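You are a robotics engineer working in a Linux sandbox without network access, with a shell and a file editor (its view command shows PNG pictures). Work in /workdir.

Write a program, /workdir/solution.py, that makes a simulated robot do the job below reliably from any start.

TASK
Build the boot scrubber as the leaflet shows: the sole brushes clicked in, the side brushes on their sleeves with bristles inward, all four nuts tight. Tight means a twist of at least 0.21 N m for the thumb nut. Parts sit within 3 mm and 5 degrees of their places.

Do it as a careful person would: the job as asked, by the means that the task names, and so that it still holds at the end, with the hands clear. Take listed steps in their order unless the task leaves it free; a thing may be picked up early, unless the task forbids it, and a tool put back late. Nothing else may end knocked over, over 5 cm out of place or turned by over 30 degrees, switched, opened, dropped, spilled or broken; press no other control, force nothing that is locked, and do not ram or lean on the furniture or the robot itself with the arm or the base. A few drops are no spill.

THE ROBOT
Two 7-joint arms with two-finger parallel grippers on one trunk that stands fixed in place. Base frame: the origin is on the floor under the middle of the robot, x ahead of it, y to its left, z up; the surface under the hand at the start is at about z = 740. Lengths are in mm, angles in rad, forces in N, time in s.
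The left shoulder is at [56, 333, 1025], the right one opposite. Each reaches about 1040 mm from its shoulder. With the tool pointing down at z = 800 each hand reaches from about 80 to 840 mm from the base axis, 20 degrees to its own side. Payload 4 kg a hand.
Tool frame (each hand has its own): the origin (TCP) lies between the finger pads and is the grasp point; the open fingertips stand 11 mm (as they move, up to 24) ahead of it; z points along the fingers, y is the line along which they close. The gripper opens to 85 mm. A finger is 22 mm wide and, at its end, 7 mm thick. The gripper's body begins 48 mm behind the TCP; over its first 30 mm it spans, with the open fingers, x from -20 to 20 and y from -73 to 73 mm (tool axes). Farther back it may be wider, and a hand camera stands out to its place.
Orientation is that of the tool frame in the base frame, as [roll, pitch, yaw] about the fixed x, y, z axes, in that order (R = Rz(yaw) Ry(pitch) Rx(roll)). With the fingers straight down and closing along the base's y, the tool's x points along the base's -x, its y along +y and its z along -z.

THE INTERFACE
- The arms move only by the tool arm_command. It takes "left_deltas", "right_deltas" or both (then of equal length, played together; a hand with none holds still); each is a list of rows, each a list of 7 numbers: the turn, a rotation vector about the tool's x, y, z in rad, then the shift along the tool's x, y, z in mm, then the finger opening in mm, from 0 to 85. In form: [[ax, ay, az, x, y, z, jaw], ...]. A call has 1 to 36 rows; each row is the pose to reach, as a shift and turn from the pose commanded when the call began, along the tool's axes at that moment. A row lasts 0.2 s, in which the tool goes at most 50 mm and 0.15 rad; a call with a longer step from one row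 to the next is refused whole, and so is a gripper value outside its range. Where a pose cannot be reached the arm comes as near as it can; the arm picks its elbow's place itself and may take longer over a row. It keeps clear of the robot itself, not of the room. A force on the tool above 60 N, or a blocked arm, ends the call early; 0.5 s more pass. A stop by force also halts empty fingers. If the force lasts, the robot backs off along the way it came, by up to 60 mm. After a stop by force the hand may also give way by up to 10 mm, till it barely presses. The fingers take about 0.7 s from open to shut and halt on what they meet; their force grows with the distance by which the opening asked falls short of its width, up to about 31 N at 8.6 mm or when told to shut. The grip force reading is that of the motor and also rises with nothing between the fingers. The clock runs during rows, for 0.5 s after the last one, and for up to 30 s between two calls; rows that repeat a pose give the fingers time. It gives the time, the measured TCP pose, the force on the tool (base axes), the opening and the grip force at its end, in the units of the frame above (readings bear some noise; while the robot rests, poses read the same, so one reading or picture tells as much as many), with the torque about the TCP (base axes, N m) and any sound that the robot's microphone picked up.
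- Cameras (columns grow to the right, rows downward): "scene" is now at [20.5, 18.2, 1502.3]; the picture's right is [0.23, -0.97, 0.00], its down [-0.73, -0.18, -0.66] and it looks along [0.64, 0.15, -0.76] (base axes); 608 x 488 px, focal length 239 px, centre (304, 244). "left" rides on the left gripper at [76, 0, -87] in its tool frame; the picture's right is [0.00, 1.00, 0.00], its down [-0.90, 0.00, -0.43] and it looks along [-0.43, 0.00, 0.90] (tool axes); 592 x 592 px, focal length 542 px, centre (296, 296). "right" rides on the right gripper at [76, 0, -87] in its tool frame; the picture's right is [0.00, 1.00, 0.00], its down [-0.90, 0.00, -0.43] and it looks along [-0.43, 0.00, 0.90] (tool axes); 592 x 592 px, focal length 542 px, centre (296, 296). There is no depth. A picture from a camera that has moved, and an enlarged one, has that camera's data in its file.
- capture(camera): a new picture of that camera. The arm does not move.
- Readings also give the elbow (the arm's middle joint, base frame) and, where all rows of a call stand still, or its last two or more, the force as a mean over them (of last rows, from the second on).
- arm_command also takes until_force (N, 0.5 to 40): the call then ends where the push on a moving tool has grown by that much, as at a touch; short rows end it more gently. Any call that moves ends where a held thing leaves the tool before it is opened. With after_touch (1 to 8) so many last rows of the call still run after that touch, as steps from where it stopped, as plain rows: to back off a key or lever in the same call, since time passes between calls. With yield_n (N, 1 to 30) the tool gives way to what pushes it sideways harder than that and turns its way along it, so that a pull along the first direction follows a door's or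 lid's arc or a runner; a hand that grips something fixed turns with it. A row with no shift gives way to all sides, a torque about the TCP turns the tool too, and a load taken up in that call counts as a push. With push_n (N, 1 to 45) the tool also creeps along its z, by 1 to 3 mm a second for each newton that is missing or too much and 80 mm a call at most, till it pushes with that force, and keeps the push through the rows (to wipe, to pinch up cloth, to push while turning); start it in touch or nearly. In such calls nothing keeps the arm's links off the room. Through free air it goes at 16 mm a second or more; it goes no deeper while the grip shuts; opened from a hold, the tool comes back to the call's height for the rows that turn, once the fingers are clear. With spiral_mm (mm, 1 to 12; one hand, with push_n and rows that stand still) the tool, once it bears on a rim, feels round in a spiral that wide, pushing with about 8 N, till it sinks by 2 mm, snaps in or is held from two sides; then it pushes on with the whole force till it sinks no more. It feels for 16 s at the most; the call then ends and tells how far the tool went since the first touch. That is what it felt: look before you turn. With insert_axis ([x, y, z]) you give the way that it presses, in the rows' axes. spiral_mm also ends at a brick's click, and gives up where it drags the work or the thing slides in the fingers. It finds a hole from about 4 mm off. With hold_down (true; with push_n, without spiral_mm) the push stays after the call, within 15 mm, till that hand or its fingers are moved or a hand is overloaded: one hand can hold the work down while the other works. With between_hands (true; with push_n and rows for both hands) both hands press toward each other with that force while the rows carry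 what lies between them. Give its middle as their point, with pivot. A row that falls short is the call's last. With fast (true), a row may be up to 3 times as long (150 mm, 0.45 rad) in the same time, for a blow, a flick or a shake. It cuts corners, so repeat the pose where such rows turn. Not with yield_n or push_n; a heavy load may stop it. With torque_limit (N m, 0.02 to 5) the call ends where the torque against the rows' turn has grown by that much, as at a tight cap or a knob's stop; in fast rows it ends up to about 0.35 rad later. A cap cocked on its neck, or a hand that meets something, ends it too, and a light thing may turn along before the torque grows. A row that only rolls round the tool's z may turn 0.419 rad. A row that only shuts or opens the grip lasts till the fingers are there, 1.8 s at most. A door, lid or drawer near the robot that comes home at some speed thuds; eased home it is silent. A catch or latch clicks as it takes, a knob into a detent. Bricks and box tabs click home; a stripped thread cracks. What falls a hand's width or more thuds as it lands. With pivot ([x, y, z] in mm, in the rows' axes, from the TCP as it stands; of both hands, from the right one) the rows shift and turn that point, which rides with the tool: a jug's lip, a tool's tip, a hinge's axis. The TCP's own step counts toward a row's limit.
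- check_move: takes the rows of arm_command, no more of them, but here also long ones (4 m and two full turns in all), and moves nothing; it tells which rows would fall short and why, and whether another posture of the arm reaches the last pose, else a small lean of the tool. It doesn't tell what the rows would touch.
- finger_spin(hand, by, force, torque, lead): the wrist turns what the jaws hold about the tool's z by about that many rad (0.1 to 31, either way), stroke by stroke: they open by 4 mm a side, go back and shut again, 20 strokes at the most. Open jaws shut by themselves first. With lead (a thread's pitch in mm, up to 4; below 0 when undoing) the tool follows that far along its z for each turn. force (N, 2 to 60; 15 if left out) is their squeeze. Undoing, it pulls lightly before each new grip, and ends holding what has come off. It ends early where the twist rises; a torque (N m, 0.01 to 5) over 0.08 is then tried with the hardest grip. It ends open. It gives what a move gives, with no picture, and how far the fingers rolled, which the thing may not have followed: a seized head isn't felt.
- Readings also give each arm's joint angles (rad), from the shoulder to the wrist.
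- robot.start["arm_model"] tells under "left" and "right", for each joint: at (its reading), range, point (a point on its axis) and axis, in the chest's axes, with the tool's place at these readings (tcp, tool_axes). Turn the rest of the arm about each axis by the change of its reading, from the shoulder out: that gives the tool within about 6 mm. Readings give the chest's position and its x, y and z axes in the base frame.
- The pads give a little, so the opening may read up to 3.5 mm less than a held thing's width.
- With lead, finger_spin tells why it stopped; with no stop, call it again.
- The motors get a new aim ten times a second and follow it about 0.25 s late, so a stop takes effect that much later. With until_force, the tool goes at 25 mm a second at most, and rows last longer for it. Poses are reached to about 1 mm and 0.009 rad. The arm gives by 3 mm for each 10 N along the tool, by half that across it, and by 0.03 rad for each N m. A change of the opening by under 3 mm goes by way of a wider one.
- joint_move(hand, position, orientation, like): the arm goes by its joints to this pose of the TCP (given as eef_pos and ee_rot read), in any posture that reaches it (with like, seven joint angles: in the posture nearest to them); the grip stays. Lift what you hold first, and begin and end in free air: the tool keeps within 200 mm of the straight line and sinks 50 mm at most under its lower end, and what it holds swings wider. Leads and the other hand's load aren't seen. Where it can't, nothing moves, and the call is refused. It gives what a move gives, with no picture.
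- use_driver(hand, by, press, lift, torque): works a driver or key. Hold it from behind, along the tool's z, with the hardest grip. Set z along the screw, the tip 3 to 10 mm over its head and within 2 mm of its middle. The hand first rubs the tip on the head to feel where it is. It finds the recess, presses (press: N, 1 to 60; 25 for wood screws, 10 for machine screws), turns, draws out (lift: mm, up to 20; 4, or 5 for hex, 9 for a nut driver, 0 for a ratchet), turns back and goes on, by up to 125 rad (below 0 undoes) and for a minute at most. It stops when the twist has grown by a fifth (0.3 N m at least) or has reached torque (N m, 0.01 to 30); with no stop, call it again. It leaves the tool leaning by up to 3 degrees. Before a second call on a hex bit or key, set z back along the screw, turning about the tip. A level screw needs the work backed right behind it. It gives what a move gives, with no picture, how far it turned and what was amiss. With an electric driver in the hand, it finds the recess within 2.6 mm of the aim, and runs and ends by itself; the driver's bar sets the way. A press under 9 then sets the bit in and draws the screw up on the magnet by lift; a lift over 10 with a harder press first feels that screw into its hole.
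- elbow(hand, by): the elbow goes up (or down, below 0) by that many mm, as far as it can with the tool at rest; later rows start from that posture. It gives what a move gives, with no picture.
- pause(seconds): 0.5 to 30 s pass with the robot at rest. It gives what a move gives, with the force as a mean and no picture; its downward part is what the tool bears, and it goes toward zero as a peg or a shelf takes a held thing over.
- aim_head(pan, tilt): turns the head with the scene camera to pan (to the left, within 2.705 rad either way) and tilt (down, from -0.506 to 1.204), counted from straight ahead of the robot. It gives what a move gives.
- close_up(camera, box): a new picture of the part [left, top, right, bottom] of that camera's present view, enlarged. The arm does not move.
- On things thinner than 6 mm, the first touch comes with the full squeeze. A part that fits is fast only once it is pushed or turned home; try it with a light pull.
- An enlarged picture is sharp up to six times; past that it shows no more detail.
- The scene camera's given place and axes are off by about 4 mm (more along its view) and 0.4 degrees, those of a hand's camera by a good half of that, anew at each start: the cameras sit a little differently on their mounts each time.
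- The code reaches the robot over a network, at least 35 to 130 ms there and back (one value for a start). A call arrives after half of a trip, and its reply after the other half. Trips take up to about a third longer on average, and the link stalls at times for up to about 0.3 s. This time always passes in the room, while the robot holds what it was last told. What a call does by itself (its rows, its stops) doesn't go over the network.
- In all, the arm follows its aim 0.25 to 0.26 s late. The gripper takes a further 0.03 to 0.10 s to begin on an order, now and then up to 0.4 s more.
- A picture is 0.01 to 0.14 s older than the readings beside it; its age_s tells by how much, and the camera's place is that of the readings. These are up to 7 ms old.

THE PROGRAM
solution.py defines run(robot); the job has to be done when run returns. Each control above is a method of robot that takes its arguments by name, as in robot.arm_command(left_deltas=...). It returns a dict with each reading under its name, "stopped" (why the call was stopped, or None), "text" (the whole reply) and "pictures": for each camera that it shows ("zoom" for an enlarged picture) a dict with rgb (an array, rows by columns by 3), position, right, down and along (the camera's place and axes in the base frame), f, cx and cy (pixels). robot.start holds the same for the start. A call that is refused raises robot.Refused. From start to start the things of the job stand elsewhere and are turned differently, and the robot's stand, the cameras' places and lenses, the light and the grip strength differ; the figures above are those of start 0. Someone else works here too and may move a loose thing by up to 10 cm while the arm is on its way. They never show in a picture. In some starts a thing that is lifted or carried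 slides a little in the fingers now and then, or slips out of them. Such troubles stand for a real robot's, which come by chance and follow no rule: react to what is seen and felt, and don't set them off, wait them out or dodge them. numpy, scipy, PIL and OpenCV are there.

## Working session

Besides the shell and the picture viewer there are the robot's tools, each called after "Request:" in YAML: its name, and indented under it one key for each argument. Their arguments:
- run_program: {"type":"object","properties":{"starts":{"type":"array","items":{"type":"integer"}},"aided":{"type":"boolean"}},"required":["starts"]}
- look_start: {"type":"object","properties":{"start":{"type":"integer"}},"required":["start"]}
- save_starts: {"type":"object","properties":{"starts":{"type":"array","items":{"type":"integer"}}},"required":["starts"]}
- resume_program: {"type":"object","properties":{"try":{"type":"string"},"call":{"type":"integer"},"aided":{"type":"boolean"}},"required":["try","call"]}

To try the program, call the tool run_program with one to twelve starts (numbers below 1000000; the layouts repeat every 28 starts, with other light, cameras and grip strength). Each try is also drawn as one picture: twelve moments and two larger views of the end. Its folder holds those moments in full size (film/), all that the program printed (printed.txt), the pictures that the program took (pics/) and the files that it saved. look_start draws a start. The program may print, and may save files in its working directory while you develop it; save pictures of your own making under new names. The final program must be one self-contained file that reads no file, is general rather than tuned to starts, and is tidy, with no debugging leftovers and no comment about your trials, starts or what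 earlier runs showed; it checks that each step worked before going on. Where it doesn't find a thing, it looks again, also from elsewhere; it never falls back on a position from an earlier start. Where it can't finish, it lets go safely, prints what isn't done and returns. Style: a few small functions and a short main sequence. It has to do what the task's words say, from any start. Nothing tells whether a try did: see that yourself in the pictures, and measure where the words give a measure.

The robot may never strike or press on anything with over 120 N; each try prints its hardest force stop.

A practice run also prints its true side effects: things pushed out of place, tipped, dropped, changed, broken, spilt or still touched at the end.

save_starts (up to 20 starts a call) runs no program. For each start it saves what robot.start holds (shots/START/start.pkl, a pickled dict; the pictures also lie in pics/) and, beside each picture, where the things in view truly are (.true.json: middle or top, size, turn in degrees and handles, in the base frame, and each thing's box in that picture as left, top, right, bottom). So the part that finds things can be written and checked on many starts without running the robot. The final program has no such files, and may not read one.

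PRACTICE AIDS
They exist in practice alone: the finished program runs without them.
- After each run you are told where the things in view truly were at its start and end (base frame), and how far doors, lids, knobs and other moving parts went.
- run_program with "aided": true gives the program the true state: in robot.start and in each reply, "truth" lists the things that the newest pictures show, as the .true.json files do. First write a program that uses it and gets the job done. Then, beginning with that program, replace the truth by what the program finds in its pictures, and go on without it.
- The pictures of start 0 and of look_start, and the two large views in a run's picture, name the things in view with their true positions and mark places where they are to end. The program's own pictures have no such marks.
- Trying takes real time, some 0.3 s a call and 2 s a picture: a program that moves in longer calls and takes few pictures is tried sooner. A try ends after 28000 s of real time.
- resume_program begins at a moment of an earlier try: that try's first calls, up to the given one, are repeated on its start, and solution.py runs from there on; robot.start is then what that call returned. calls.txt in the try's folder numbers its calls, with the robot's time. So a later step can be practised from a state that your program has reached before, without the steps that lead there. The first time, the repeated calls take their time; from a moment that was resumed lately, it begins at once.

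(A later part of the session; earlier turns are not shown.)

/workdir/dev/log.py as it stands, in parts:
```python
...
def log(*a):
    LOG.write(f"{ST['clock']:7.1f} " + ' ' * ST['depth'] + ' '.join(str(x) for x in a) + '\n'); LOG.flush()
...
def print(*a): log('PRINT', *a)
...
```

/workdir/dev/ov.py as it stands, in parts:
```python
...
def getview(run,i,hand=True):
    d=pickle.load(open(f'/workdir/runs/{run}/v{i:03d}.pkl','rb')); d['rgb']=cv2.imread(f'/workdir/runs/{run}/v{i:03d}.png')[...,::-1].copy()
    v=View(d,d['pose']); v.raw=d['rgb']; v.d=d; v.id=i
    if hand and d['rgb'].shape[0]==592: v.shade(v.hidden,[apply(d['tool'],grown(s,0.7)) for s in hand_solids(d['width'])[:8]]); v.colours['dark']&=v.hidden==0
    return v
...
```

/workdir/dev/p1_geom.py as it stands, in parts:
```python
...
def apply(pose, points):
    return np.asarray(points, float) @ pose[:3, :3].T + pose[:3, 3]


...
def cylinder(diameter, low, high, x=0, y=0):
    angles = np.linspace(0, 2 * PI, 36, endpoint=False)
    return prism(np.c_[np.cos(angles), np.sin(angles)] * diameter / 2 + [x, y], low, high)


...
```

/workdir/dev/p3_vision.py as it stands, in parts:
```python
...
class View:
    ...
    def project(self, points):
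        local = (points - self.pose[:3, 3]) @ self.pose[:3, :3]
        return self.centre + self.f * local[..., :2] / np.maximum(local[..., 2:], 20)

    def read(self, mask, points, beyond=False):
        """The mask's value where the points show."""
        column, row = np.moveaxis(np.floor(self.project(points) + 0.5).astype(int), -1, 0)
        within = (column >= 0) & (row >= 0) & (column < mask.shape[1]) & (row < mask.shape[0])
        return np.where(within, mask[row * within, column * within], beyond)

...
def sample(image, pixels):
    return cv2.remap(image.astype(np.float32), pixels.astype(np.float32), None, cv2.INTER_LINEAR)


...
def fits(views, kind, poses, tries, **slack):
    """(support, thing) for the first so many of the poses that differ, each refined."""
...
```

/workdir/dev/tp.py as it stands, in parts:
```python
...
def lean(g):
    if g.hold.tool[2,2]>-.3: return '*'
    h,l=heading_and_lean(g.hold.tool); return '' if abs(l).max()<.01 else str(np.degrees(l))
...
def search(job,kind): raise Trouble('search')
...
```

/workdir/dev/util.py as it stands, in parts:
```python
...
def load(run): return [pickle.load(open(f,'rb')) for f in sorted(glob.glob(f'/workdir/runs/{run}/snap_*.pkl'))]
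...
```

```bash
cd /workdir && grep -n "TROUBLE\|truth odd\|stray" runs/017_start3/log.txt | cut -c1-200 | tail -24; n=$(grep -n "nothing to rest" runs/017_start3/log.txt | head -1 | cut -d: -f1); sed -n $((n-22)),$((n))p runs/017_start3/log.txt | cut -c1-200
```

```text
212:  358.4  !! TROUBLE DROPPED a sleeve at 0.0
237:  378.1   truth odd {('spacer sl', (445.0, 396.0, 750.0), 90)}
412:  662.5  !! TROUBLE DROPPED a side brush at 0.0
432:  682.3   truth odd {('spacer sl', (703.0, -126.0, 774.0), 180)}
529:  837.9  !! TROUBLE DROPPED a nut at 0.0
553:  862.5   truth odd {('spacer sl', (703.0, -126.0, 774.0), 180), ('thumb nut', (550.0, -322.0, 748.0), 180)}
675: 1036.3   !! TROUBLE the fingers missed a nut
694: 1063.1   truth odd {('thumb nut', (553.0, -310.0, 748.0), 180), ('spacer sl', (703.0, -126.0, 774.0), 180)}
738: 1141.5  !! TROUBLE a nut found nothing to rest on
747: 1153.2   truth odd {('spacer sl', (703.0, -126.0, 774.0), 180), ('thumb nut', (403.0, 638.0, 985.0), 180)}
800: 1240.4  !! TROUBLE a nut found nothing to rest on
809: 1251.9   truth odd {('thumb nut', (401.0, 639.0, 986.0), 180), ('spacer sl', (703.0, -126.0, 774.0), 180)}
835: 1296.6   truth odd {('spacer sl', (703.0, -126.0, 774.0), 180), ('thumb nut', (554.0, 185.0, 748.0), 180)}
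862: 1341.3  !! TROUBLE a nut found nothing to rest on
871: 1352.8   truth odd {('spacer sl', (703.0, -126.0, 774.0), 180), ('thumb nut', (402.0, 639.0, 983.0), 179)}
897: 1396.2   truth odd {('spacer sl', (703.0, -126.0, 774.0), 180), ('thumb nut', (603.0, 188.0, 748.0), 180)}
925: 1447.1  !! TROUBLE a nut found nothing to rest on
934: 1460.0   truth odd {('spacer sl', (703.0, -126.0, 774.0), 180), ('thumb nut', (397.0, 640.0, 987.0), 180)}
960: 1501.6   truth odd {('thumb nut', (553.0, 486.0, 748.0), 180), ('spacer sl', (703.0, -126.0, 774.0), 180)}
983: 1540.8   !! TROUBLE a nut slipped from the fingers
1001: 1563.8   truth odd {('thumb nut', (573.0, 444.0, 748.0), 180), ('spacer sl', (703.0, -126.0, 774.0), 180)}
 1099.9 > take <nut [ 453.26 -238.69  740.  ] y-0.00 t0> <left c1.4 hold [ 0.   0.  27.7] h-0.0 l[0. 0.]>
 1102.3  . #713 r arm_c 3  [ 453.  -236.7  981.6] h135.0 l[0.1 0. ] F [-0.7, 0.1, -0.6] w 42.9 q [-0.1, 0.3, -0.5, 1.7, 0.2, 1.1, -1.2]
 1106.2  . #715 r arm_c 11  [ 403.8 -641.8 1000.7] h137.5 l[-0.2 -0.3] F [0.4, -0.2, -1.0] w 42.9 q [-0.9, 0.4, -0.3, 1.5, 0.1, 1.3, -0.1]
 1112.5  . #717 l arm_c 23  [ 451.5 -238.2  896.8] h112.5 l[-0.2 -0.3] F [-0.1, -0.3, -0.3] w 42.8 q [0.9, 1.1, -0.4, 0.5, 0.4, 1.6, 0.1]
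 1113.5    detect nut 104 1 [0.9, 0.86, 0.85, 0.58, 0.5, 0.47, 0.47, 0.38, 0.3]
 1115.9  . #720 l arm_c 4  [ 455.8 -237.4  816.8] h110.4 l[0.2 0. ] F [0.7, -0.1, 0.4] w 42.8 q [0.9, 1.2, -0.4, 0.6, 0.4, 1.4, 0.1]
 1116.9    fit nut [104, 105] sup 0.83 [-0.295, 0.768, -2.851, 0.0, -0.0, 0.0]
 1117.9  . #723 l arm_c 1  [ 453.4 -238.8  806.2] h109.9 l[0.2 0. ] F [0.3, 0.4, -0.5] w 42.8 q [0.9, 1.2, -0.4, 0.6, 0.4, 1.4, 0.1]
 1121.3  . #725 l arm_c 9 {'until_force': 8} [ 455.  -240.6  763.1] h110.4 l[-0.   0.4] F [0.5, 0.4, 0.9] w 42.8 q [0.9, 1.2, -0.4, 0.7, 0.4, 1.3, 0.1]
 1122.1  . #726 l arm_c 1  [ 453.1 -239.7  762. ] h109.9 l[-0.3 -0.2] F [-0.2, 0.4, -0.1] w 43.1 q [0.9, 1.3, -0.4, 0.7, 0.4, 1.3, 0.1]
 1124.1  . #728 l arm_c 1  [ 452.9 -239.8  763.7] h109.9 l[-0.2 -0.2] F [1.8, -0.3, 2.4] w 30.0 q [0.9, 1.2, -0.4, 0.7, 0.4, 1.3, 0.1]
 1126.1  . #729 l arm_c 7  [ 452.1 -240.4  897. ] h109.8 l[-0.2 -0.3] F [0.1, -0.3, -1.8] w 30.0 q [0.9, 1.2, -0.4, 0.4, 0.4, 1.6, 0.2]
 1127.1 > insert <nut [ 92. -66. 103.] y-0.00 t0> <left c1.1 hold [ 0.   0.  27.7] h-0.0 l[0. 0.]>
 1131.3  . #731 l arm_c 18  [648.5  49.6 898.4] h-118.0 l[-0.  -0.1] F [1.0, 0.2, -1.2] w 30.0 q [0.4, 1.0, -0.1, 0.8, 0.1, 1.4, -1.5]
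 1132.3  > check_hold left
 1132.3     fit nut [106] sup 0.87 [-1.055, -0.235, 1.189, 0.001, 0.005, -0.0]
 1132.3     fit nut [106] sup 0.67 [-17.793, -0.387, 11.665, -0.001, 0.303, 0.001]
 1132.3      held dev [-1.06 -0.24  1.19] [ 0.06  0.31 -0.  ]
 1133.6  . #734 l arm_c 2 {'until_force': 7} [650.9  49.3 890.7] h-118.1 l[-0.  -0.1] F [-0.3, -0.2, -0.5] w 30.0 q [0.4, 1.0, -0.1, 0.8, 0.1, 1.4, -1.5]
 1134.4  . #735 l arm_c 1  [649.8  49.4 893.2] h-118.1 l[-0.1 -0.1] F [0.0, 1.0, -1.1] w 30.0 q [0.4, 1.0, -0.1, 0.8, 0.1, 1.4, -1.5]
 1138.4  . #737 l arm_c 12 {'until_force': 7} [649.9  49.5 878.7] h-118.1 l[-0.  -0.1] F [-0.1, 1.2, -0.2] w 30.0 q [0.4, 1.0, -0.1, 0.8, 0.1, 1.3, -1.5]
 1141.5  . #738 l arm_c 13 {'until_force': 6} [650.3  49.7 866.6] h-118.1 l[-0.1 -0.1] F [-0.4, -0.1, 1.4] w 30.0 q [0.4, 1.0, -0.1, 0.9, 0.1, 1.3, -1.5]
 1141.5  !! TROUBLE a nut found nothing to rest on
```

```bash
cd /workdir && tail -n +1002 runs/017_start3/log.txt | grep -v "     <" | cut -c1-190 | cut -d' ' -f1-40 | sed 's/ q \[.*\]//' | head -80; ls runs/017_start3 | grep -v "^v[0-9]\|^job" ; tail -30 runs/017_start3/printed.txt | cut -c1-200
```

```text
 1563.8 extent [ 353.26 -713.69  972.36  539.  ] filled 12
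 1563.8 > relay <nut [571.8 447.1 756. ] h-177.4 l[0. 0.]>
 1563.8  > take <nut [571.8 447.1 756. ] h-177.4 l[0. 0.]> <left c1.0 hold [  9.93   0.   -12.64] y-180.00 t36>
 1574.8   . #999 r arm_c 4  [ 480.   -82.4 1029.4] h-85.1 l[0. 0.] F [-0.2, 0.0, 0.2] w 42.9
 1580.2   . #1001 r arm_c 19  [ 400.2 -639.8  999.1] h137.7 l[0.1 0.1] F [-0.6, 0.6, -1.1] w 42.9
 1584.4   . #1003 l arm_c 13  [508.3 505.2 900.8] h137.5 l[ 0.1 35.9] F [0.1, 0.4, -0.4] w 42.8
 1586.4   . #1005 l arm_c 2  [508.7 505.3 873.3] h137.6 l[ 0. 36.] F [-0.7, 0.1, 0.1] w 42.8
 1587.4     detect nut 146 1 [0.89, 0.88, 0.85, 0.55, 0.47, 0.38, 0.32, 0.31, 0.31]
 1590.0   . #1008 l arm_c 4  [540.9 468.7 808.6] h142.0 l[-0.2 35.7] F [-0.4, 0.5, 0.1] w 42.8
 1591.1     fit nut [146, 147] sup 0.91 [0.167, -0.21, -0.253, -0.0, -0.0, 0.018]
 1592.2   . #1011 l arm_c 1  [544.6 465.5 804.1] h143.0 l[ 0.3 36.1] F [0.8, -0.6, -0.4] w 42.8
 1595.6   . #1013 l arm_c 9 {'until_force': 8} [565.5 449.8 772.2] h143.0 l[-0.2 36.4] F [-0.4, -0.2, -0.1] w 42.8
 1596.5   . #1014 l arm_c 1  [565.4 449.9 772.3] h143.1 l[-0.2 36.4] F [0.6, -0.4, -0.5] w 28.7
 1598.5   . #1015 l arm_c 7  [565.1 450.2 903. ] h143.1 l[-0.2 36.4] F [0.4, -0.3, 0.7] w 28.7
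 1599.5  > set_down <nut [498.26 177.65 755.  ] y60.00 t90> <left c1.1 hold [  9.93   0.   -12.64] y-180.00 t36>
 1603.7   . #1017 l arm_c 17  [493.  165.8 897.4] h60.0 l[  0.1 -53.9] F [-0.1, -0.1, -1.3] w 28.7
 1610.5   . #1019 l arm_c 26 {'until_force': 6} [489.9 167.9 770.5] h59.8 l[ -0.2 -54.3] F [-0.6, -0.6, -1.2] w 28.7
 1612.7   . #1020 l arm_c 15 {'until_force': 3} [491.7 167.3 764.4] h59.9 l[ -0.1 -54.3] F [-0.7, 0.3, 1.0] w 28.7 stopped in row 8 (left hand): force
 1613.8   . #1021 l arm_c 1  [491.7 167.3 764.4] h59.9 l[ -0.1 -54.3] F [-0.5, 0.7, 0.5] w 42.5
 1616.0   . #1022 l arm_c 7  [492.  168.9 894.9] h59.6 l[ -0.5 -53.8] F [-0.3, 0.2, -0.3] w 42.5
 1617.1 > relay <nut [498.26 177.65 755.  ] y60.00 t90>
 1617.1  > take <nut [498.26 177.65 755.  ] y60.00 t90> <left c1.5 hold [12.8  0.  27.5] h-0.0 l[ 0. 45.]>
 1620.2   . #1024 l arm_c 8  [369.4 -48.3 895.8] h59.6 l[0.3 0.1] F [0.7, 0.8, 0.4] w 42.5
 1627.6   . #1026 l arm_c 25  [665.1 467.  898.3] h-120.2 l[ 0.1 -0. ] F [0.8, -0.2, -0.4] w 42.5
 1630.6   . #1028 l arm_c 7  [559.6 284.7 899.3] h-119.9 l[  0.2 -44.8] F [0.5, -0.8, -0.2] w 42.5
 1632.9   . #1030 l arm_c 3  [557.7 279.6 858.2] h-120.0 l[ -0.1 -45. ] F [-0.4, -0.1, -0.2] w 42.5
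 1634.0     detect nut 148 1 [0.96, 0.96, 0.44, 0.41, 0.39, 0.37, 0.34, 0.28]
 1636.1   . #1033 l arm_c 3  [529.3 237.9 802.5] h-120.4 l[  0.  -45.1] F [0.1, -0.3, 0.6] w 42.5
 1637.2     fit nut [148, 149] sup 0.91 [0.002, -0.357, -0.317, 0.0, -0.0, 0.004]
 1638.2   . #1036 l arm_c 1  [526. 234. 797.] h-120.9 l[ -0.1 -45. ] F [0.1, -0.3, -0.6] w 42.5
 1641.6   . #1038 l arm_c 9 {'until_force': 8} [511.7 207.7 767.6] h-120.9 l[  0. -45.] F [-1.2, 0.0, 0.3] w 42.5
 1642.7   . #1039 l arm_c 1  [511.8 207.8 767.9] h-120.9 l[  0. -45.] F [0.1, -0.9, -0.8] w 29.9
 1644.8   . #1040 l arm_c 7  [511.4 207.8 901.3] h-120.6 l[  0.3 -45. ] F [0.4, 0.0, -0.8] w 29.9
 1645.9  > set_down <nut [503.26 136.31 740.  ] y-0.00 t0> <left c1.2 hold [12.8  0.  27.5] h-0.0 l[ 0. 45.]>
 1651.5   . #1042 l arm_c 24  [503.7 149.7 899.7] h90.0 l[ 0.2 45. ] F [0.0, -0.7, -0.4] w 29.9
 1658.4   . #1044 l arm_c 26 {'until_force': 6} [502.2 148.7 772.8] h90.1 l[ 0.2 45. ] F [-0.7, -0.8, 0.8] w 29.9
 1660.2   . #1045 l arm_c 15 {'until_force': 3} [503.7 149.  768.8] h89.8 l[-0.2 45. ] F [0.2, 0.0, -0.3] w 29.9 stopped in row 7 (left hand): force
 1661.2   . #1046 l arm_c 1  [502.7 149.  768.8] h89.8 l[-0.2 45. ] F [0.2, 0.3, 0.1] w 43.1
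 1663.1   . #1047 l arm_c 7  [503.6 150.5 898.4] h89.9 l[-0.1 44.9] F [-0.9, -0.9, 0.5] w 43.1
 1664.2 > take <nut [503.26 136.31 740.  ] y-0.00 t0> <left c0.5 hold [ 0.   0.  27.7] h-0.0 l[0. 0.]>
 1668.3  . #1049 l arm_c 17  [503.3 134.6 898.1] h-157.3 l[-0.2 -0.1] F [0.2, 0.7, -0.2] w 43.1
 1669.3    detect nut 150 1 [0.96, 0.96, 0.54, 0.47, 0.47, 0.47, 0.45, 0.25, 0.24]
 1671.7  . #1052 l arm_c 4  [501.3 135.2 817.2] h-168.1 l[0.3 0.1] F [0.4, 0.5, 0.0] w 43.1
 1672.8    fit nut [150, 151] sup 0.97 [0.003, 0.005, -0.902, -0.0, -0.0, -0.02]
 1673.8  . #1055 l arm_c 1  [502.8 136.9 808.4] h-169.4 l[-0.2 -0. ] F [0.8, 0.2, 0.1] w 43.1
 1677.2  . #1057 l arm_c 9 {'until_force': 8} [504.3 135.9 766.5] h-169.4 l[ 0.4 -0. ] F [-0.1, 0.5, -0.1] w 43.1
 1678.0  . #1058 l arm_c 1  [502.1 135.2 766.2] h-169.9 l[-0.1 -0.1] F [0.2, 0.1, -0.5] w 43.1
 1680.0  . #1060 l arm_c 1  [502.1 135.2 766.2] h-169.9 l[-0.1 -0.1] F [0.2, 0.8, -0.2] w 29.4
 1682.1  . #1061 l arm_c 7  [501.2 135.7 898.8] h-169.9 l[-0.1 -0.1] F [0.3, 0.4, 0.3] w 29.4
 1683.1 > insert <nut [ 92. -66. 103.] y-0.00 t0> <left c0.9 hold [ 0.   0.  27.7] h-0.0 l[0. 0.]>
 1686.7  . #1063 l arm_c 15  [651.5  49.6 898.7] h84.8 l[-0.  -0.1] F [-0.3, 0.3, -1.3] w 29.4
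 1687.8  > check_hold left
 1687.8     fit nut [152] sup 0.91 [0.542, -0.28, -0.608, -0.001, 0.005, 0.0]
 1687.8     fit nut [152] sup 0.81 [0.754, -0.471, -0.619, -0.013, -0.004, 0.0]
 1687.8      held dev [ 0.54 -0.28 -0.61] [-0.04  0.3   0.  ]
 1689.1  . #1066 l arm_c 2 {'until_force': 7} [649.   49.9 890. ] h84.4 l[0.1 0. ] F [0.2, -0.4, -0.2] w 29.4
 1692.3  . #1067 l arm_c 11 {'until_force': 7} [649.3  50.2 876. ] h84.4 l[ 0.1 -0.1] F [0.3, 0.6, -0.7] w 29.2 stopped in row 11 (left hand): force
 1693.2  . #1068 l arm_c 1  [649.3  50.2 876.2] h84.4 l[0.1 0. ] F [0.0, 1.0, -0.1] w 43.1
 1694.3  . #1069 l arm_c 2  [648.4  49.6 896.7] h84.4 l[0.1 0. ] F [0.2, -0.7, 0.3] w 43.1
 1695.4 > confirm <nut [ 92. -66. 103.] y-0.00 t0> left
 1696.6  . #1071 l arm_c 3  [ 649.2   50.4 1007.7] h84.4 l[0.1 0. ] F [-0.1, 0.1, -0.8] w 43.1
 1697.6    fit nut [153] sup 0.88 [-0.256, -0.496, 5.739, 0.0, -0.0, 0.005]
 1697.6  > check_plate
 1697.6     fit plate [153] sup 1.00 [-0.06, -0.018, -0.0, -0.0, -0.0, -0.0]
 1697.6 PRINT The boot scrubber is built.
 1700.7 . #1075 l arm_c 5  [ 480.1   49.5 1006.7] h84.4 l[0. 0.] F [0.1, 0.8, 0.6] w 43.1
 1706.1 . #1077 l arm_c 19  [ 401.5  641.9 1000.2] h-137.3 l[-0.2 -0.2] F [0.1, 0.3, 0.2] w 43.1
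 1709.2 . #1079 l joint 0  [ 400.   639.5 1000.6] h-137.6 l[-0.1  0. ] F [0.4, -1.2, -0.5] w 43.1
 1709.2 cpu 191.027673292
calls.txt
film
film.png
fits.pkl
log.txt
pics
printed.txt
solution.py
```

```bash
cd /workdir && cat dev/thv.py; cat dev/ov.py | head -40; python - <<'E'
import cv2, numpy as np
ims=[cv2.imread(f'runs/017_start3/v{i:03d}.png') for i in (104,105,106,150,151,152)]
cv2.imwrite('pics/a.png', np.vstack([np.hstack(ims[:3]),np.hstack(ims[3:])]))
E
```

```text
"""thv.py run...: re-run the hand-view detections of logged runs against the truth"""
import sys,glob,time; runs=sys.argv[1:]; sys.argv=['x']
exec(open('/workdir/dev/ov.py').read().split("if __name__")[0])
KN={'sole brush':SOLE,'spacer sleeve':SLEEVE,'side brush':SIDE,'thumb nut':NUT}
MID={SOLE:(0,0,22.5),SLEEVE:(0,0,25),SIDE:(0,0,22),NUT:(0,0,8)}
def rank(t): return int(np.argmin([min(np.linalg.norm((r@w)[2,:3]-t.pose[2,:3]) for w in t.kind.twins) for r in t.kind.rests]))
for run in runs:
    F=pickle.load(open(f'/workdir/runs/{run}/fits.pkl','rb')); seen=set(); n=0; out=[]
    for f in F:
        if not f['det'] or len(f['ids'])>1 or f['ids'][0] in seen or KINDS.get(f['kind']) not in MID: continue
        i=f['ids'][0]; seen.add(i); v=getview(run,i)
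        if v.raw.shape[0]!=592: continue
        kind=KINDS[f['kind']]; c=apply(f['poses'][0],MID[kind]); T=[t for t in v.d['truth'] if KN.get(t['name']) is kind]
        if not T or np.linalg.norm(v.d['tool'][:2,3]-c[:2])>130 or v.d['tool'][2,3]>945: continue
        t=min(T,key=lambda t:np.linalg.norm(t['centre']-c))
        c=c+np.random.randn(3)*4; found=detect(v,kind,(c[:2]-40,c[:2]+40),2,1.5); n+=1
        if not found: out.append(f"\n  v{i} {kind.name} NONE {t['centre']} tilt {t['tilt']}"); continue
        th=min(found,key=lambda th:np.linalg.norm(apply(th.pose,MID[kind])-t['centre'])); e=np.linalg.norm(apply(th.pose,MID[kind])-t['centre'])
        false=[apply(o.pose,MID[kind]).round().tolist() for o in found if min(np.linalg.norm(apply(o.pose,MID[kind])-u['centre']) for u in T)>15]
        if e>3.5 or rank(th) or false: out.append(f"\n  v{i} {kind.name} e{e:.0f} r{rank(th)} {t['centre']} tilt {t['tilt']} {'FALSE' if false else ''} {false or ''}")
    print(run,n,*out,flush=True)
"""ov.py run id... : overlay the logged fits on the views"""
import sys,pickle
exec(''.join(open(f'/workdir/dev/{f}.py').read() for f in('p1_geom','p2_things','p3_vision','p4_arm')))
sys.path.insert(0,'/workdir/dev'); from util import sheet
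np.set_printoptions(precision=2,suppress=True,linewidth=200)
KINDS={k.name:k for k in (PLATE,BOARD,LEAFLET,SOLE,SLEEVE,SIDE,NUT)}
def getview(run,i,hand=True):
    d=pickle.load(open(f'/workdir/runs/{run}/v{i:03d}.pkl','rb')); d['rgb']=cv2.imread(f'/workdir/runs/{run}/v{i:03d}.png')[...,::-1].copy()
    v=View(d,d['pose']); v.raw=d['rgb']; v.d=d; v.id=i
    if hand and d['rgb'].shape[0]==592: v.shade(v.hidden,[apply(d['tool'],grown(s,0.7)) for s in hand_solids(d['width'])[:8]]); v.colours['dark']&=v.hidden==0
    return v
def draw(v,things,k=1.0,im=None):
    if im is None: im=cv2.resize(v.raw,None,fx=k,fy=k,interpolation=cv2.INTER_CUBIC)
    for kind,pose in things:
        m=match_outline(v,kind,pose,0.3)
        if not len(m): continue
        px=v.project(apply(pose,m[:,:3])); g=misses(v,pose,m); tol=1+0.4*v.f/distance(pose,v.pose)
        for p,gg in zip(px,g): cv2.circle(im,tuple(((p+.5)*k-.5).round().astype(int)),1,(0,255,255) if abs(gg)<tol else (255,0,255) if abs(gg)<50 else (0,0,255),-1)
    return im
if __name__=='__main__':
    run=sys.argv[1]; F=pickle.load(open(f'/workdir/runs/{run}/fits.pkl','rb')); ims=[]
    for a in sys.argv[2:]:
        i=int(a); v=getview(run,i); th=[]
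        for f in F:
            if i in f['ids'] and (not f['det'] or f['sup']>.5): th.append((KINDS[f['kind']],f['poses'][f['ids'].index(i)]))
        im=draw(v,th); cv2.putText(im,a,(4,16),0,.6,(255,0,0),2); ims.append(im)
    sheet(ims,'ov',min(3,len(ims)))
```

View /workdir/pics/a.png

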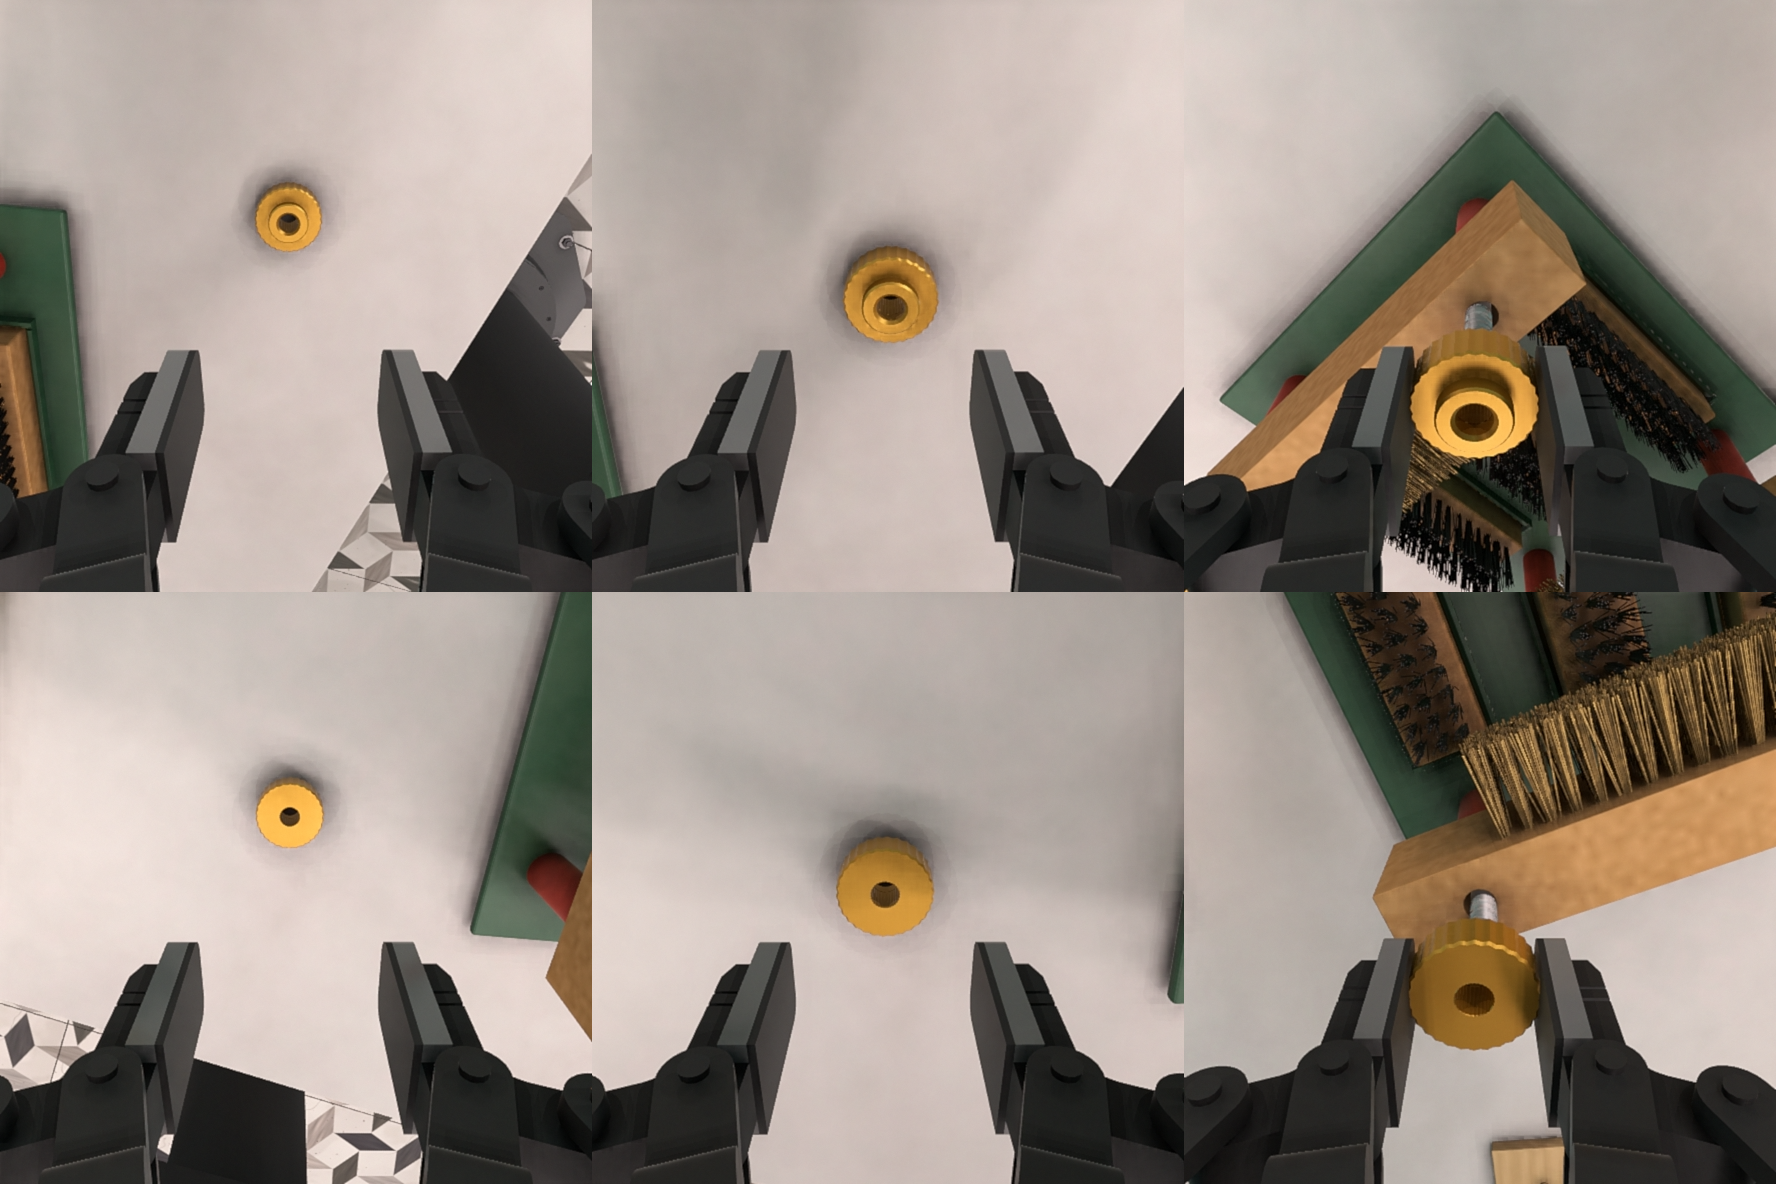

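```bash
cd /workdir && grep -n "TROUBLE\|truth odd\|stray" runs/017_start4/log.txt | cut -c1-210 | head -44; grep -c . runs/017_start4/log.txt
```

```text
179:  297.2    !! TROUBLE DROPPED a sole brush at 1.0
203:  318.4   truth odd {('sole brus', (437.0, 902.0, 16.0), 97)}
225:  353.8    stray sole brush [32, 33, 34, 35]  [] 5s
230:  381.2    stray sole brush [36, 37, 38, 39]  [0.91] 19s
236:  423.1    stray sole brush [40, 41, 42, 43]  [0.9, 0.83, 0.77, 0.77, 0.55, 0.5, 0.43, 0.43, 0.42, 0.42, 0.4, 0.33, 0.25, 0.17] 15s
243:  467.3    stray sole brush [44, 45, 46, 47]  [0.38, 0.38] 5s
253:  505.1    stray sole brush [48, 49, 50, 51]  [] 3s
259:  531.6    stray sole brush [52, 53, 54, 55]  [] 1s
266:  560.2    stray sole brush [56, 57, 58, 59]  [] 13s
275:  606.5    stray sole brush [60, 61, 62, 63]  [0.23, 0.21] 14s
280:  642.3    stray sole brush [64, 65, 66, 67] <sole brush [ 590.5 -241.5  782.1] h-19.1 l[-7.8  0.3]> [0.88, 0.83, 0.26, 0.25, 0.25, 0.24, 0.22, 0.21, 0.21, 0.19, 0.18, 0.16, 0.13, 0.12, 0.07, 0.0] 34s
281:  642.3   truth odd {('sole brus', (437.0, 902.0, 16.0), 97)}
314:  717.3   truth odd {('sole brus', (437.0, 902.0, 16.0), 97)}
336:  752.9    stray sole brush [73, 74, 75, 76]  [] 5s
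341:  779.6    stray sole brush [77, 78, 79, 80]  [0.89] 17s
347:  819.3    stray sole brush [81, 82, 83, 84]  [0.85, 0.83, 0.83, 0.83, 0.83, 0.77, 0.55, 0.43, 0.42, 0.33, 0.33, 0.33, 0.31, 0.29, 0.25, 0.25] 16s
354:  864.3    stray sole brush [85, 86, 87, 88]  [] 4s
364:  902.1    stray sole brush [89, 90, 91, 92]  [] 3s
370:  927.9    stray sole brush [93, 94, 95, 96]  [] 1s
378:  956.9    stray sole brush [97, 98, 99, 100]  [] 13s
387: 1004.9    stray sole brush [101, 102, 103, 104]  [] 13s
392: 1039.5    stray sole brush [105, 106, 107, 108] <sole brush [ 590.4 -241.5  783.5] h-19.1 l[-2.9  0.3]> [0.93, 0.91, 0.39, 0.33, 0.29, 0.28, 0.28, 0.24, 0.22, 0.21, 0.18, 0.18, 0.14, 0.14, 0.13, 0.11] 33s
393: 1039.5   truth odd {('sole brus', (437.0, 902.0, 16.0), 97)}
429: 1127.0   truth odd {('sole brus', (437.0, 902.0, 16.0), 97)}
451: 1163.3    stray sole brush [114, 115, 116, 117]  [] 6s
456: 1191.4    stray sole brush [118, 119, 120, 121]  [0.91] 19s
462: 1233.3    stray sole brush [122, 123, 124, 125]  [0.75, 0.69, 0.69, 0.69, 0.68, 0.65, 0.53, 0.5, 0.5, 0.33, 0.33, 0.33, 0.33, 0.25, 0.25] 16s
469: 1275.5    stray sole brush [126, 127, 128, 129]  [0.67, 0.39] 5s
479: 1313.5    stray sole brush [130, 131, 132, 133]  [] 4s
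485: 1340.1    stray sole brush [134, 135, 136, 137]  [] 1s
492: 1367.1    stray sole brush [138, 139, 140, 141]  [] 13s
501: 1413.7    stray sole brush [142, 143, 144, 145]  [] 13s
506: 1448.2    stray sole brush [146, 147, 148, 149] <sole brush [ 590.4 -241.8  782.8] h-19.2 l[-4.9  0. ]> [0.91, 0.28, 0.27, 0.23, 0.23, 0.23, 0.21, 0.2, 0.19, 0.18, 0.18, 0.17, 0.13, 0.12, 0.07, 0.05] 33s
507: 1448.2   truth odd {('sole brus', (437.0, 902.0, 16.0), 97)}
515: 1495.0  !! TROUBLE a sole brush is not where it was
540: 1519.7   truth odd {('sole brus', (437.0, 902.0, 16.0), 97)}
562: 1565.6    stray sole brush [156, 157, 158, 159] <sole brush [811.37 497.45 741.61] y149.53 t2> [0.96, 0.71, 0.29, 0.21] 13s
563: 1565.6   truth odd {('sole brus', (437.0, 902.0, 16.0), 97)}
594: 1641.5  !! TROUBLE a sole brush slipped from the fingers
619: 1663.8   truth odd {('sole brus', (437.0, 902.0, 16.0), 97)}
641: 1703.7    stray sole brush [168, 169, 170, 171]  [0.83, 0.69, 0.42, 0.39, 0.19, 0.17] 5s
646: 1731.7    stray sole brush [172, 173, 174, 175]  [0.98, 0.93, 0.75] 15s
653: 1773.3    stray sole brush [176, 177, 178, 179]  [] 4s
659: 1800.6    stray sole brush [180, 181, 182, 183]  [0.75, 0.5, 0.42, 0.42, 0.33, 0.26, 0.25] 11s
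2134
```

```bash
cd /workdir && grep -n "TROUBLE\|truth odd\|stray" runs/017_start10/log.txt | cut -c1-210 | head -36; grep -c . runs/017_start10/log.txt
```

```text
106:  185.6  !! TROUBLE DROPPED a sole brush at 1.0
130:  209.7   truth odd {('sole brus', (430.0, 75.0, 761.0), 113)}
152:  248.5    stray sole brush [25, 26, 27, 28] <sole brush [441.43  75.   749.65] y89.66 t21> [0.86, 0.86, 0.85, 0.85, 0.84, 0.84, 0.83, 0.83, 0.83, 0.83, 0.82, 0.8, 0.69, 0.56, 0.48, 0.16] 26s
153:  248.5   truth odd {('sole brus', (430.0, 75.0, 761.0), 113)}
166:  295.4  !! TROUBLE DROPPED a sole brush at 0.8
191:  320.0   truth odd {('sole brus', (430.0, 75.0, 761.0), 113), ('sole brus', (699.0, 120.0, 756.0), 97)}
213:  356.4    stray sole brush [35, 36, 37, 38]  [] 11s
218:  389.2    stray sole brush [39, 40, 41, 42]  [0.83, 0.8, 0.8, 0.8, 0.79, 0.78, 0.78, 0.78, 0.77, 0.71, 0.53, 0.53, 0.53, 0.53, 0.52, 0.51] 28s
223:  439.2    stray sole brush [43, 44, 45, 46]  [] 15s
228:  475.6    stray sole brush [47, 48, 49, 50]  [] 7s
234:  505.6    stray sole brush [51, 52, 53, 54] <sole brush [450.3  74.7 770.3] h-90.3 l[65.8  0.1]> [0.96, 0.91, 0.89, 0.79, 0.77, 0.77, 0.51, 0.51, 0.51, 0.49, 0.3, 0.26, 0.25, 0.23, 0.19, 0.12] 27s
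235:  505.6   truth odd {('sole brus', (430.0, 75.0, 761.0), 113), ('sole brus', (699.0, 120.0, 756.0), 97)}
251:  560.3   !! TROUBLE a sole brush slipped from the fingers
278:  589.3   truth odd {('sole brus', (430.0, 75.0, 761.0), 113), ('sole brus', (891.0, 419.0, 756.0), 97), ('sole brus', (699.0, 120.0, 756.0), 97)}
306:  641.8    stray sole brush [62, 63, 64, 65]  [1.0, 0.86, 0.77, 0.0] 14s
311:  678.6    stray sole brush [66, 67, 68, 69]  [] 6s
318:  710.2    stray sole brush [70, 71, 72, 73]  [] 9s
324:  743.5    stray sole brush [74, 75, 76, 77]  [] 16s
329:  780.4    stray sole brush [78, 79, 80, 81]  [0.67, 0.67, 0.67, 0.58, 0.58, 0.42, 0.25, 0.08] 12s
334:  813.2    stray sole brush [82, 83, 84, 85]  [0.86] 11s
340:  848.0    stray sole brush [86, 87, 88, 89]  [0.76, 0.75, 0.75, 0.74, 0.74, 0.74, 0.74, 0.74, 0.58, 0.56, 0.53, 0.52, 0.52, 0.52, 0.51, 0.51] 26s
345:  895.5    stray sole brush [90, 91, 92, 93] <sole brush [449.4  74.8 770.4] h-89.9 l[63.3  1. ]> [0.94, 0.82, 0.66, 0.66, 0.48, 0.48, 0.48, 0.46, 0.45, 0.44, 0.42, 0.35, 0.29, 0.19, 0.19, 0.17] 27s
346:  895.5   truth odd {('sole brus', (430.0, 75.0, 761.0), 113), ('sole brus', (891.0, 419.0, 756.0), 97), ('sole brus', (699.0, 120.0, 756.0), 97)}
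436: 1106.8   !! TROUBLE the fingers missed a sole brush
462: 1139.4   truth odd {('sole brus', (430.0, 75.0, 761.0), 113), ('sole brus', (899.0, 422.0, 756.0), 97)}
489: 1191.7    stray sole brush [110, 111, 112, 113] <sole brush [879.19 412.35 757.22] y-65.94 t96> [0.98, 0.96, 0.92, 0.75] 10s
490: 1191.7   truth odd {('sole brus', (430.0, 75.0, 761.0), 113), ('sole brus', (899.0, 422.0, 756.0), 97)}
497: 1216.2   !! TROUBLE a sole brush is not where it was
522: 1248.0   truth odd {('sole brus', (430.0, 75.0, 761.0), 113), ('sole brus', (899.0, 422.0, 756.0), 97)}
548: 1301.8    stray sole brush [119, 120, 121, 122] <sole brush [878.94 412.33 757.51] y-66.91 t96> [0.98, 0.71, 0.67, 0.62, 0.48, 0.33] 16s
549: 1301.8   truth odd {('sole brus', (430.0, 75.0, 761.0), 113), ('sole brus', (899.0, 422.0, 756.0), 97)}
563: 1360.3    stray sole brush [123, 124, 125, 126]  [] 2s
568: 1384.5    stray sole brush [127, 128, 129, 130]  [] 6s
575: 1417.5    stray sole brush [131, 132, 133, 134]  [] 6s
581: 1447.0    stray sole brush [135, 136, 137, 138]  [] 16s
586: 1484.7    stray sole brush [139, 140, 141, 142]  [0.92, 0.83, 0.69] 11s
1493
```

```bash
cd /workdir && f() { sed -n $2p runs/$1/log.txt | grep -v "     <\|detect" | cut -c1-200 | sed 's/ q \[.*\]//'; }; f 017_start4 160,180; echo; f 017_start10 236,252; echo; f 017_start10 420,437
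```

```text
  257.7 extent [ 457.73 -646.79 1066.16  601.81] filled 0
  257.7 > bring_plate_near
  257.7  > relay <sole brush [616.04 234.25 740.  ] y174.48 t0>
  257.7   > take <sole brush [616.04 234.25 740.  ] y174.48 t0> <left c1.6 hold [ 0.   0.  33.5] h-0.0 l[0. 0.]>
  277.8    . #137 l arm_c 7  [615.3 232.9 904.7] h174.6 l[ 0.1 -0.2] F [-0.2, -0.1, 0.1] w 45.2
  281.1    . #140 l arm_c 4  [616.  234.2 822.7] h174.1 l[ 0.2 -0. ] F [-0.1, -1.2, 1.3] w 44.4
  282.3      fit sole brush [26, 27] sup 0.99 [-0.177, 0.1, -0.451, -0.0, -0.0, 0.001]
  283.3    . #143 l arm_c 1  [618.4 232.8 815.2] h174.2 l[-0.3  0.1] F [0.4, 0.2, 0.7] w 45.0
  286.9    . #145 l arm_c 9 {'until_force': 8} [616.3 232.6 772.8] h174.2 l[0.2 0. ] F [0.0, -0.4, 0.4] w 44.8
  287.9    . #146 l arm_c 1  [616.2 232.9 772.8] h174.2 l[0.3 0. ] F [-0.5, -0.7, 0.2] w 32.0
  289.9    . #147 l arm_c 7  [617.1 233.7 908.5] h174.2 l[0.2 0. ] F [0.1, 0.7, 0.1] w 32.0
  291.0   > set_down <sole brush [532.73 553.21 740.  ] y30.00 t0> <left c0.3 hold [ 0.   0.  33.5] h-0.0 l[0. 0.]>
  293.4    . #149 l arm_c 9  [536.5 534.7 906.2] h-152.0 l[2.1 0.1] F [0.5, -1.2, -0.9] w 32.0
  295.6    . #151 l arm_c 1  [536.3 535.3 906. ] h-151.5 l[2.3 0.1] F [0.4, -0.5, 0.3] w 45.0 heard: thud
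  297.2    . pause heard: thud
  297.2    !! TROUBLE DROPPED a sole brush at 1.0
  297.2 PRINT trouble: DROPPED a sole brush at 1.0

  505.6 > take <sole brush [692.03 121.02 740.  ] y84.40 t0> <left c1.7 hold [ 0.   0.  33.5] h-0.0 l[0. 0.]>
  538.5  . #220 l arm_c 26  [691.8 122.2 903.8] h84.4 l[-0.3 -0. ] F [0.1, -1.0, 0.6] w 44.8
  539.6 > relay <sole brush [826.12 388.28 740.  ] y115.96 t0>
  539.6  > take <sole brush [826.12 388.28 740.  ] y115.96 t0> <left c2.8 hold [ 0.   6.5 35.3] h-0.0 l[16.  0.]>
  542.7   . #223 l arm_c 1  [667.9 129.7 902.3] h84.6 l[ 0.2 -0.1] F [-0.1, 0.3, -0.6] w 56.1
  545.7   . #225 l arm_c 6  [698.8 333.4 901.3] h115.9 l[-0.3  0.3] F [-0.5, -0.7, 0.5] w 56.1
  548.0   . #227 l arm_c 3  [789.3 368.1 902.7] h115.9 l[15.6 -0.2] F [0.7, -0.3, 0.1] w 56.1
  551.2   . #230 l arm_c 4  [806.8 379.3 822.5] h115.8 l[16.1  0. ] F [0.1, -0.1, 1.1] w 56.1
  552.3     fit sole brush [56, 57] sup 0.98 [0.061, 0.134, -0.279, 0.0, -0.0, 0.001]
  553.3   . #233 l arm_c 1  [809.4 379.8 815.6] h115.8 l[16.1  0. ] F [-0.7, 0.0, -0.1] w 56.1
  557.0   . #235 l arm_c 9 {'until_force': 8} [818.6 384.2 772.3] h115.9 l[16.1 -0. ] F [0.5, -0.2, -0.5] w 56.1
  558.2   . #236 l arm_c 1  [819.2 384.5 773.5] h115.9 l[15.9 -0.1] F [0.7, -0.7, 1.6] w 32.7
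  560.3   . #237 l arm_c 7  [818.6 384.8 909.4] h115.8 l[15.9 -0. ] F [0.6, 0.2, -0.5] w 3.5 heard: thud
  560.3   !! TROUBLE a sole brush slipped from the fingers
  560.3 PRINT trouble: a sole brush slipped from the fingers

 1078.7  > take <sole brush [862.8 405.3 785. ] h-62.8 l[0. 0.]> <left c2.5 hold [ 9.57 -5.92  0.35] y-180.00 t29>
 1081.1   . #463 l arm_c 1  [613.6  72.3 911.3] h89.5 l[0.1 0.3] F [0.6, 0.4, -0.4] w 56.1
 1085.2   . #465 l arm_c 12  [671.4 516.6 899.8] h113.8 l[-0.1 -0.3] F [0.1, -0.8, 0.0] w 56.1
 1087.8   . #467 l arm_c 4  [801.2 445.2 906.6] h114.1 l[16.2 23.4] F [1.2, -0.8, 0.8] w 56.1
 1088.9 > relay <sole brush [883.73 416.84 741.34] y116.27 t0>
 1088.9  > take <sole brush [883.73 416.84 741.34] y116.27 t0> <left c3.2 hold [ 0.   9.6 39.6] h-0.0 l[24.  0.]>
 1091.5   . #470 l arm_c 4  [669.1 522.3 905.6] h113.8 l[0.4 0.1] F [-1.1, 0.3, -0.1] w 60.9
 1094.2   . #472 l arm_c 5  [701.1 333.  900.3] h116.2 l[ 0.1 -0.2] F [0.2, 0.4, 0.9] w 60.9
 1096.7   . #474 l arm_c 4  [826.8 389.3 906.3] h116.6 l[23.3 -0. ] F [0.5, -0.8, 0.2] w 60.9
 1099.7   . #477 l arm_c 4  [859.6 402.6 826.2] h116.1 l[24.4 -0.1] F [0.2, -0.5, 0.8] w 60.9
 1100.8     fit sole brush [104, 105] sup 0.82 [0.224, -0.109, -0.442, 0.0, 0.0, -0.001]
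 1101.9   . #480 l arm_c 1  [860.3 405.1 818. ] h116.2 l[23.7  0.1] F [-1.1, 0.9, -0.2] w 60.9
 1105.4   . #482 l arm_c 9 {'until_force': 8} [876.1 413.  779.9] h116.1 l[24.3 -0.1] F [0.5, -0.4, -0.2] w 60.9
 1106.8   . #483 l arm_c 1  [877.7 412.8 785.9] h116.2 l[24.7 -0. ] F [0.1, -0.4, 4.3] w 22.6
 1106.8   !! TROUBLE the fingers missed a sole brush
 1106.8 PRINT trouble: the fingers missed a sole brush
```

```bash
cd /workdir && python - <<'E'
import cv2, numpy as np
ims=[cv2.imread(f'runs/017_start10/v{i:03d}.png') for i in (25,26,27,28,51,53)]
cv2.imwrite('pics/a.png', cv2.resize(np.vstack([np.hstack(ims[:3]),np.hstack(ims[3:])]),None,fx=.8,fy=.8,interpolation=cv2.INTER_AREA))
E
```

```text
(no output)
```

View /workdir/pics/a.png

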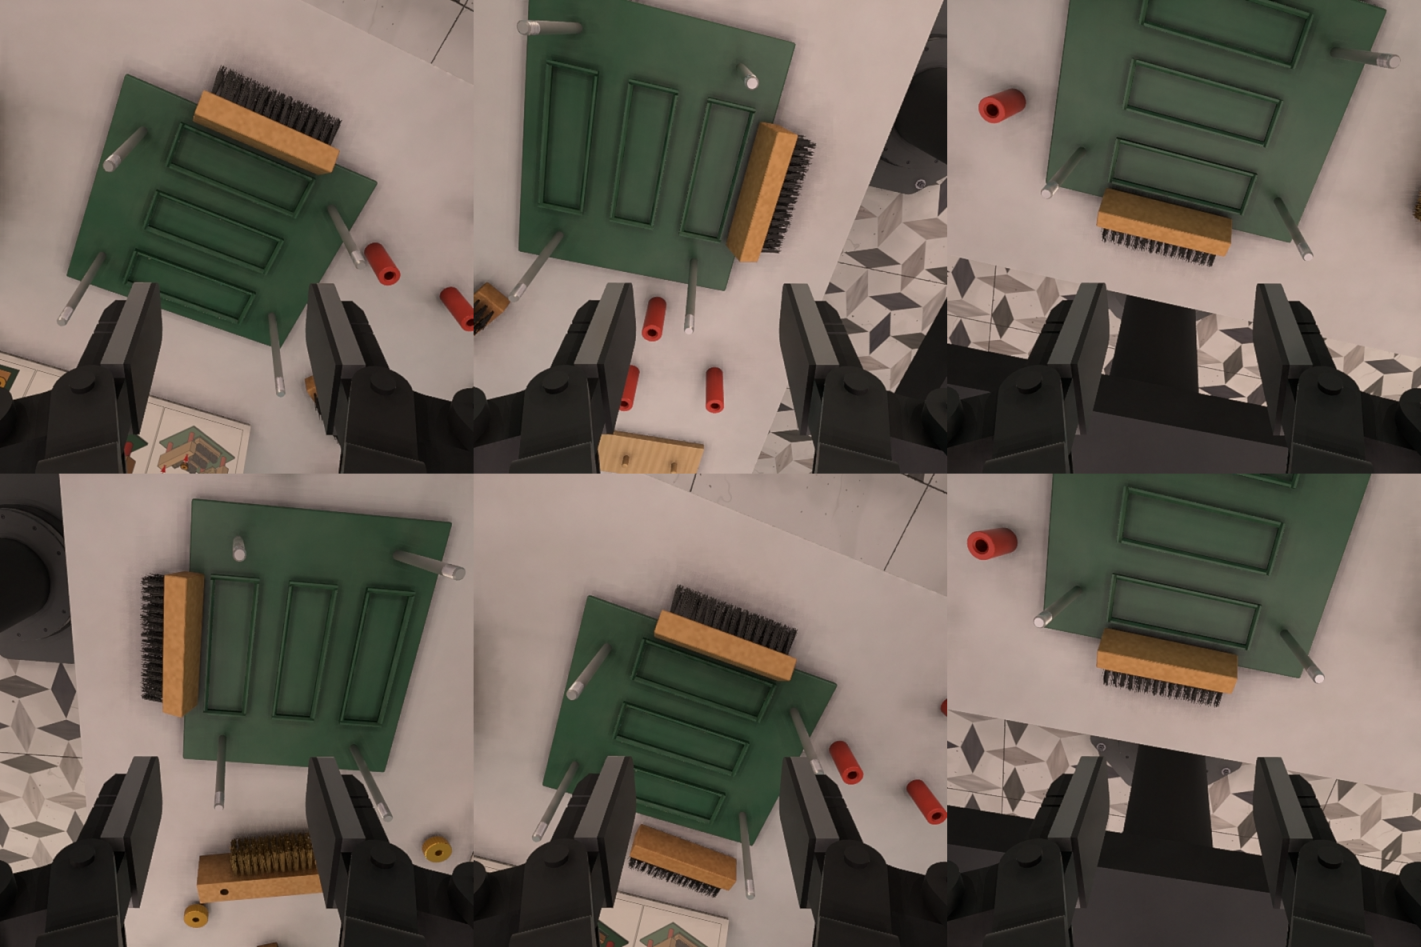

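```bash
cd /workdir && python - <<'E'
import glob,re
for d in sorted(glob.glob('runs/01[3-7]_start*')):
    L=open(d+'/log.txt').read().split('\n'); n=sum('> insert' in l or '> set_down' in l for l in L); out=[]
    for i,l in enumerate(L):
        if 'TROUBLE' in l and ('slipped' in l or 'shifted' in l):
            ph=next(re.search(r'> (\w+)',x).group(1) for x in L[i::-1] if re.search(r'> (take|insert|set_down|survey)',x))
            tk=next(x for x in L[i::-1] if '> take' in x); lean=re.search(r'hold .*\] (.*)>',tk).group(1)
            out.append(f"{l.split('TROUBLE a ')[1][:6]}{'~' if 'shifted' in l else ''}/{ph}/{lean.replace('h-0.0 ','').replace(' ','')}")
    print(d[5:],n,out)
E
```

```text
013_start0 6 ['sole b~/insert/l[0.0.]', 'sole b/insert/l[0.0.]']
013_start1 13 []
013_start13 16 []
013_start22 21 ['sole b~/insert/l[0.0.]']
013_start26 5 ['sole b/insert/l[0.0.]']
013_start4 4 []Traceback (most recent call last):
  File "<stdin>", line 3, in <module>
FileNotFoundError: [Errno 2] No such file or directory: 'runs/014_start4/log.txt'
```

```bash
cd /workdir && cat > dev/tn.py <<'E'
import sys,glob; runs=sys.argv[1:]; sys.argv=['x']
exec(open('/workdir/dev/ov.py').read().split("if __name__")[0])
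R={0:[],180:[]}
for d in sorted(glob.glob('/workdir/runs/01[5-7]_start*')):
    run=d.split('/')[-1]; F=pickle.load(open(d+'/fits.pkl','rb')); best={}
    for f in F:
        if f['det'] and f['kind']=='nut' and len(f['ids'])==1 and abs(f['poses'][0][2,2])>.9 and f['sup']>.62: best.setdefault(f['ids'][0],[]).append(f)
    for i,fs in best.items():
        v=getview(run,i)
        if v.raw.shape[0]!=592: continue
        for f in fs:
            p=f['poses'][0]; c=apply(p,(0,0,8)); t=min([t for t in v.d['truth'] if t['name']=='thumb nut'],key=lambda t:np.linalg.norm(t['centre']-c))
            if np.linalg.norm(t['centre']-c)>6 or 5<t['tilt']<175: continue
            top=16*(p[2,2]>0)
            rings=np.stack([cylinder(dd,top,top)[:36] for dd in range(13,24)])
            s=sample(v.rgb.sum(2),v.project(apply(p,rings)))
            R[180*(t['tilt']>90)].append((round(float(np.median(np.ptp(s,axis=0)/s.mean(0))),3),run[:3]+run[9:],i,int(p[2,2]>0),round(float(f['sup']),2)))
print(len(R[0]),sorted(R[0])[-8:]); print(len(R[180]),sorted(R[180])[:10])
E
python dev/tn.py
```

```text
Traceback (most recent call last):
  File "/workdir/dev/tn.py", line 12, in <module>
    p=f['poses'][0]; c=apply(p,(0,0,8)); t=min([t for t in v.d['truth'] if t['name']=='thumb nut'],key=lambda t:np.linalg.norm(t['centre']-c))
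                                           ~~~^^^^^^^^^^^^^^^^^^^^^^^^^^^^^^^^^^^^^^^^^^^^^^^^^^^^^^^^^^^^^^^^^^^^^^^^^^^^^^^^^^^^^^^^^^^^^^^^
ValueError: min() iterable argument is empty
```

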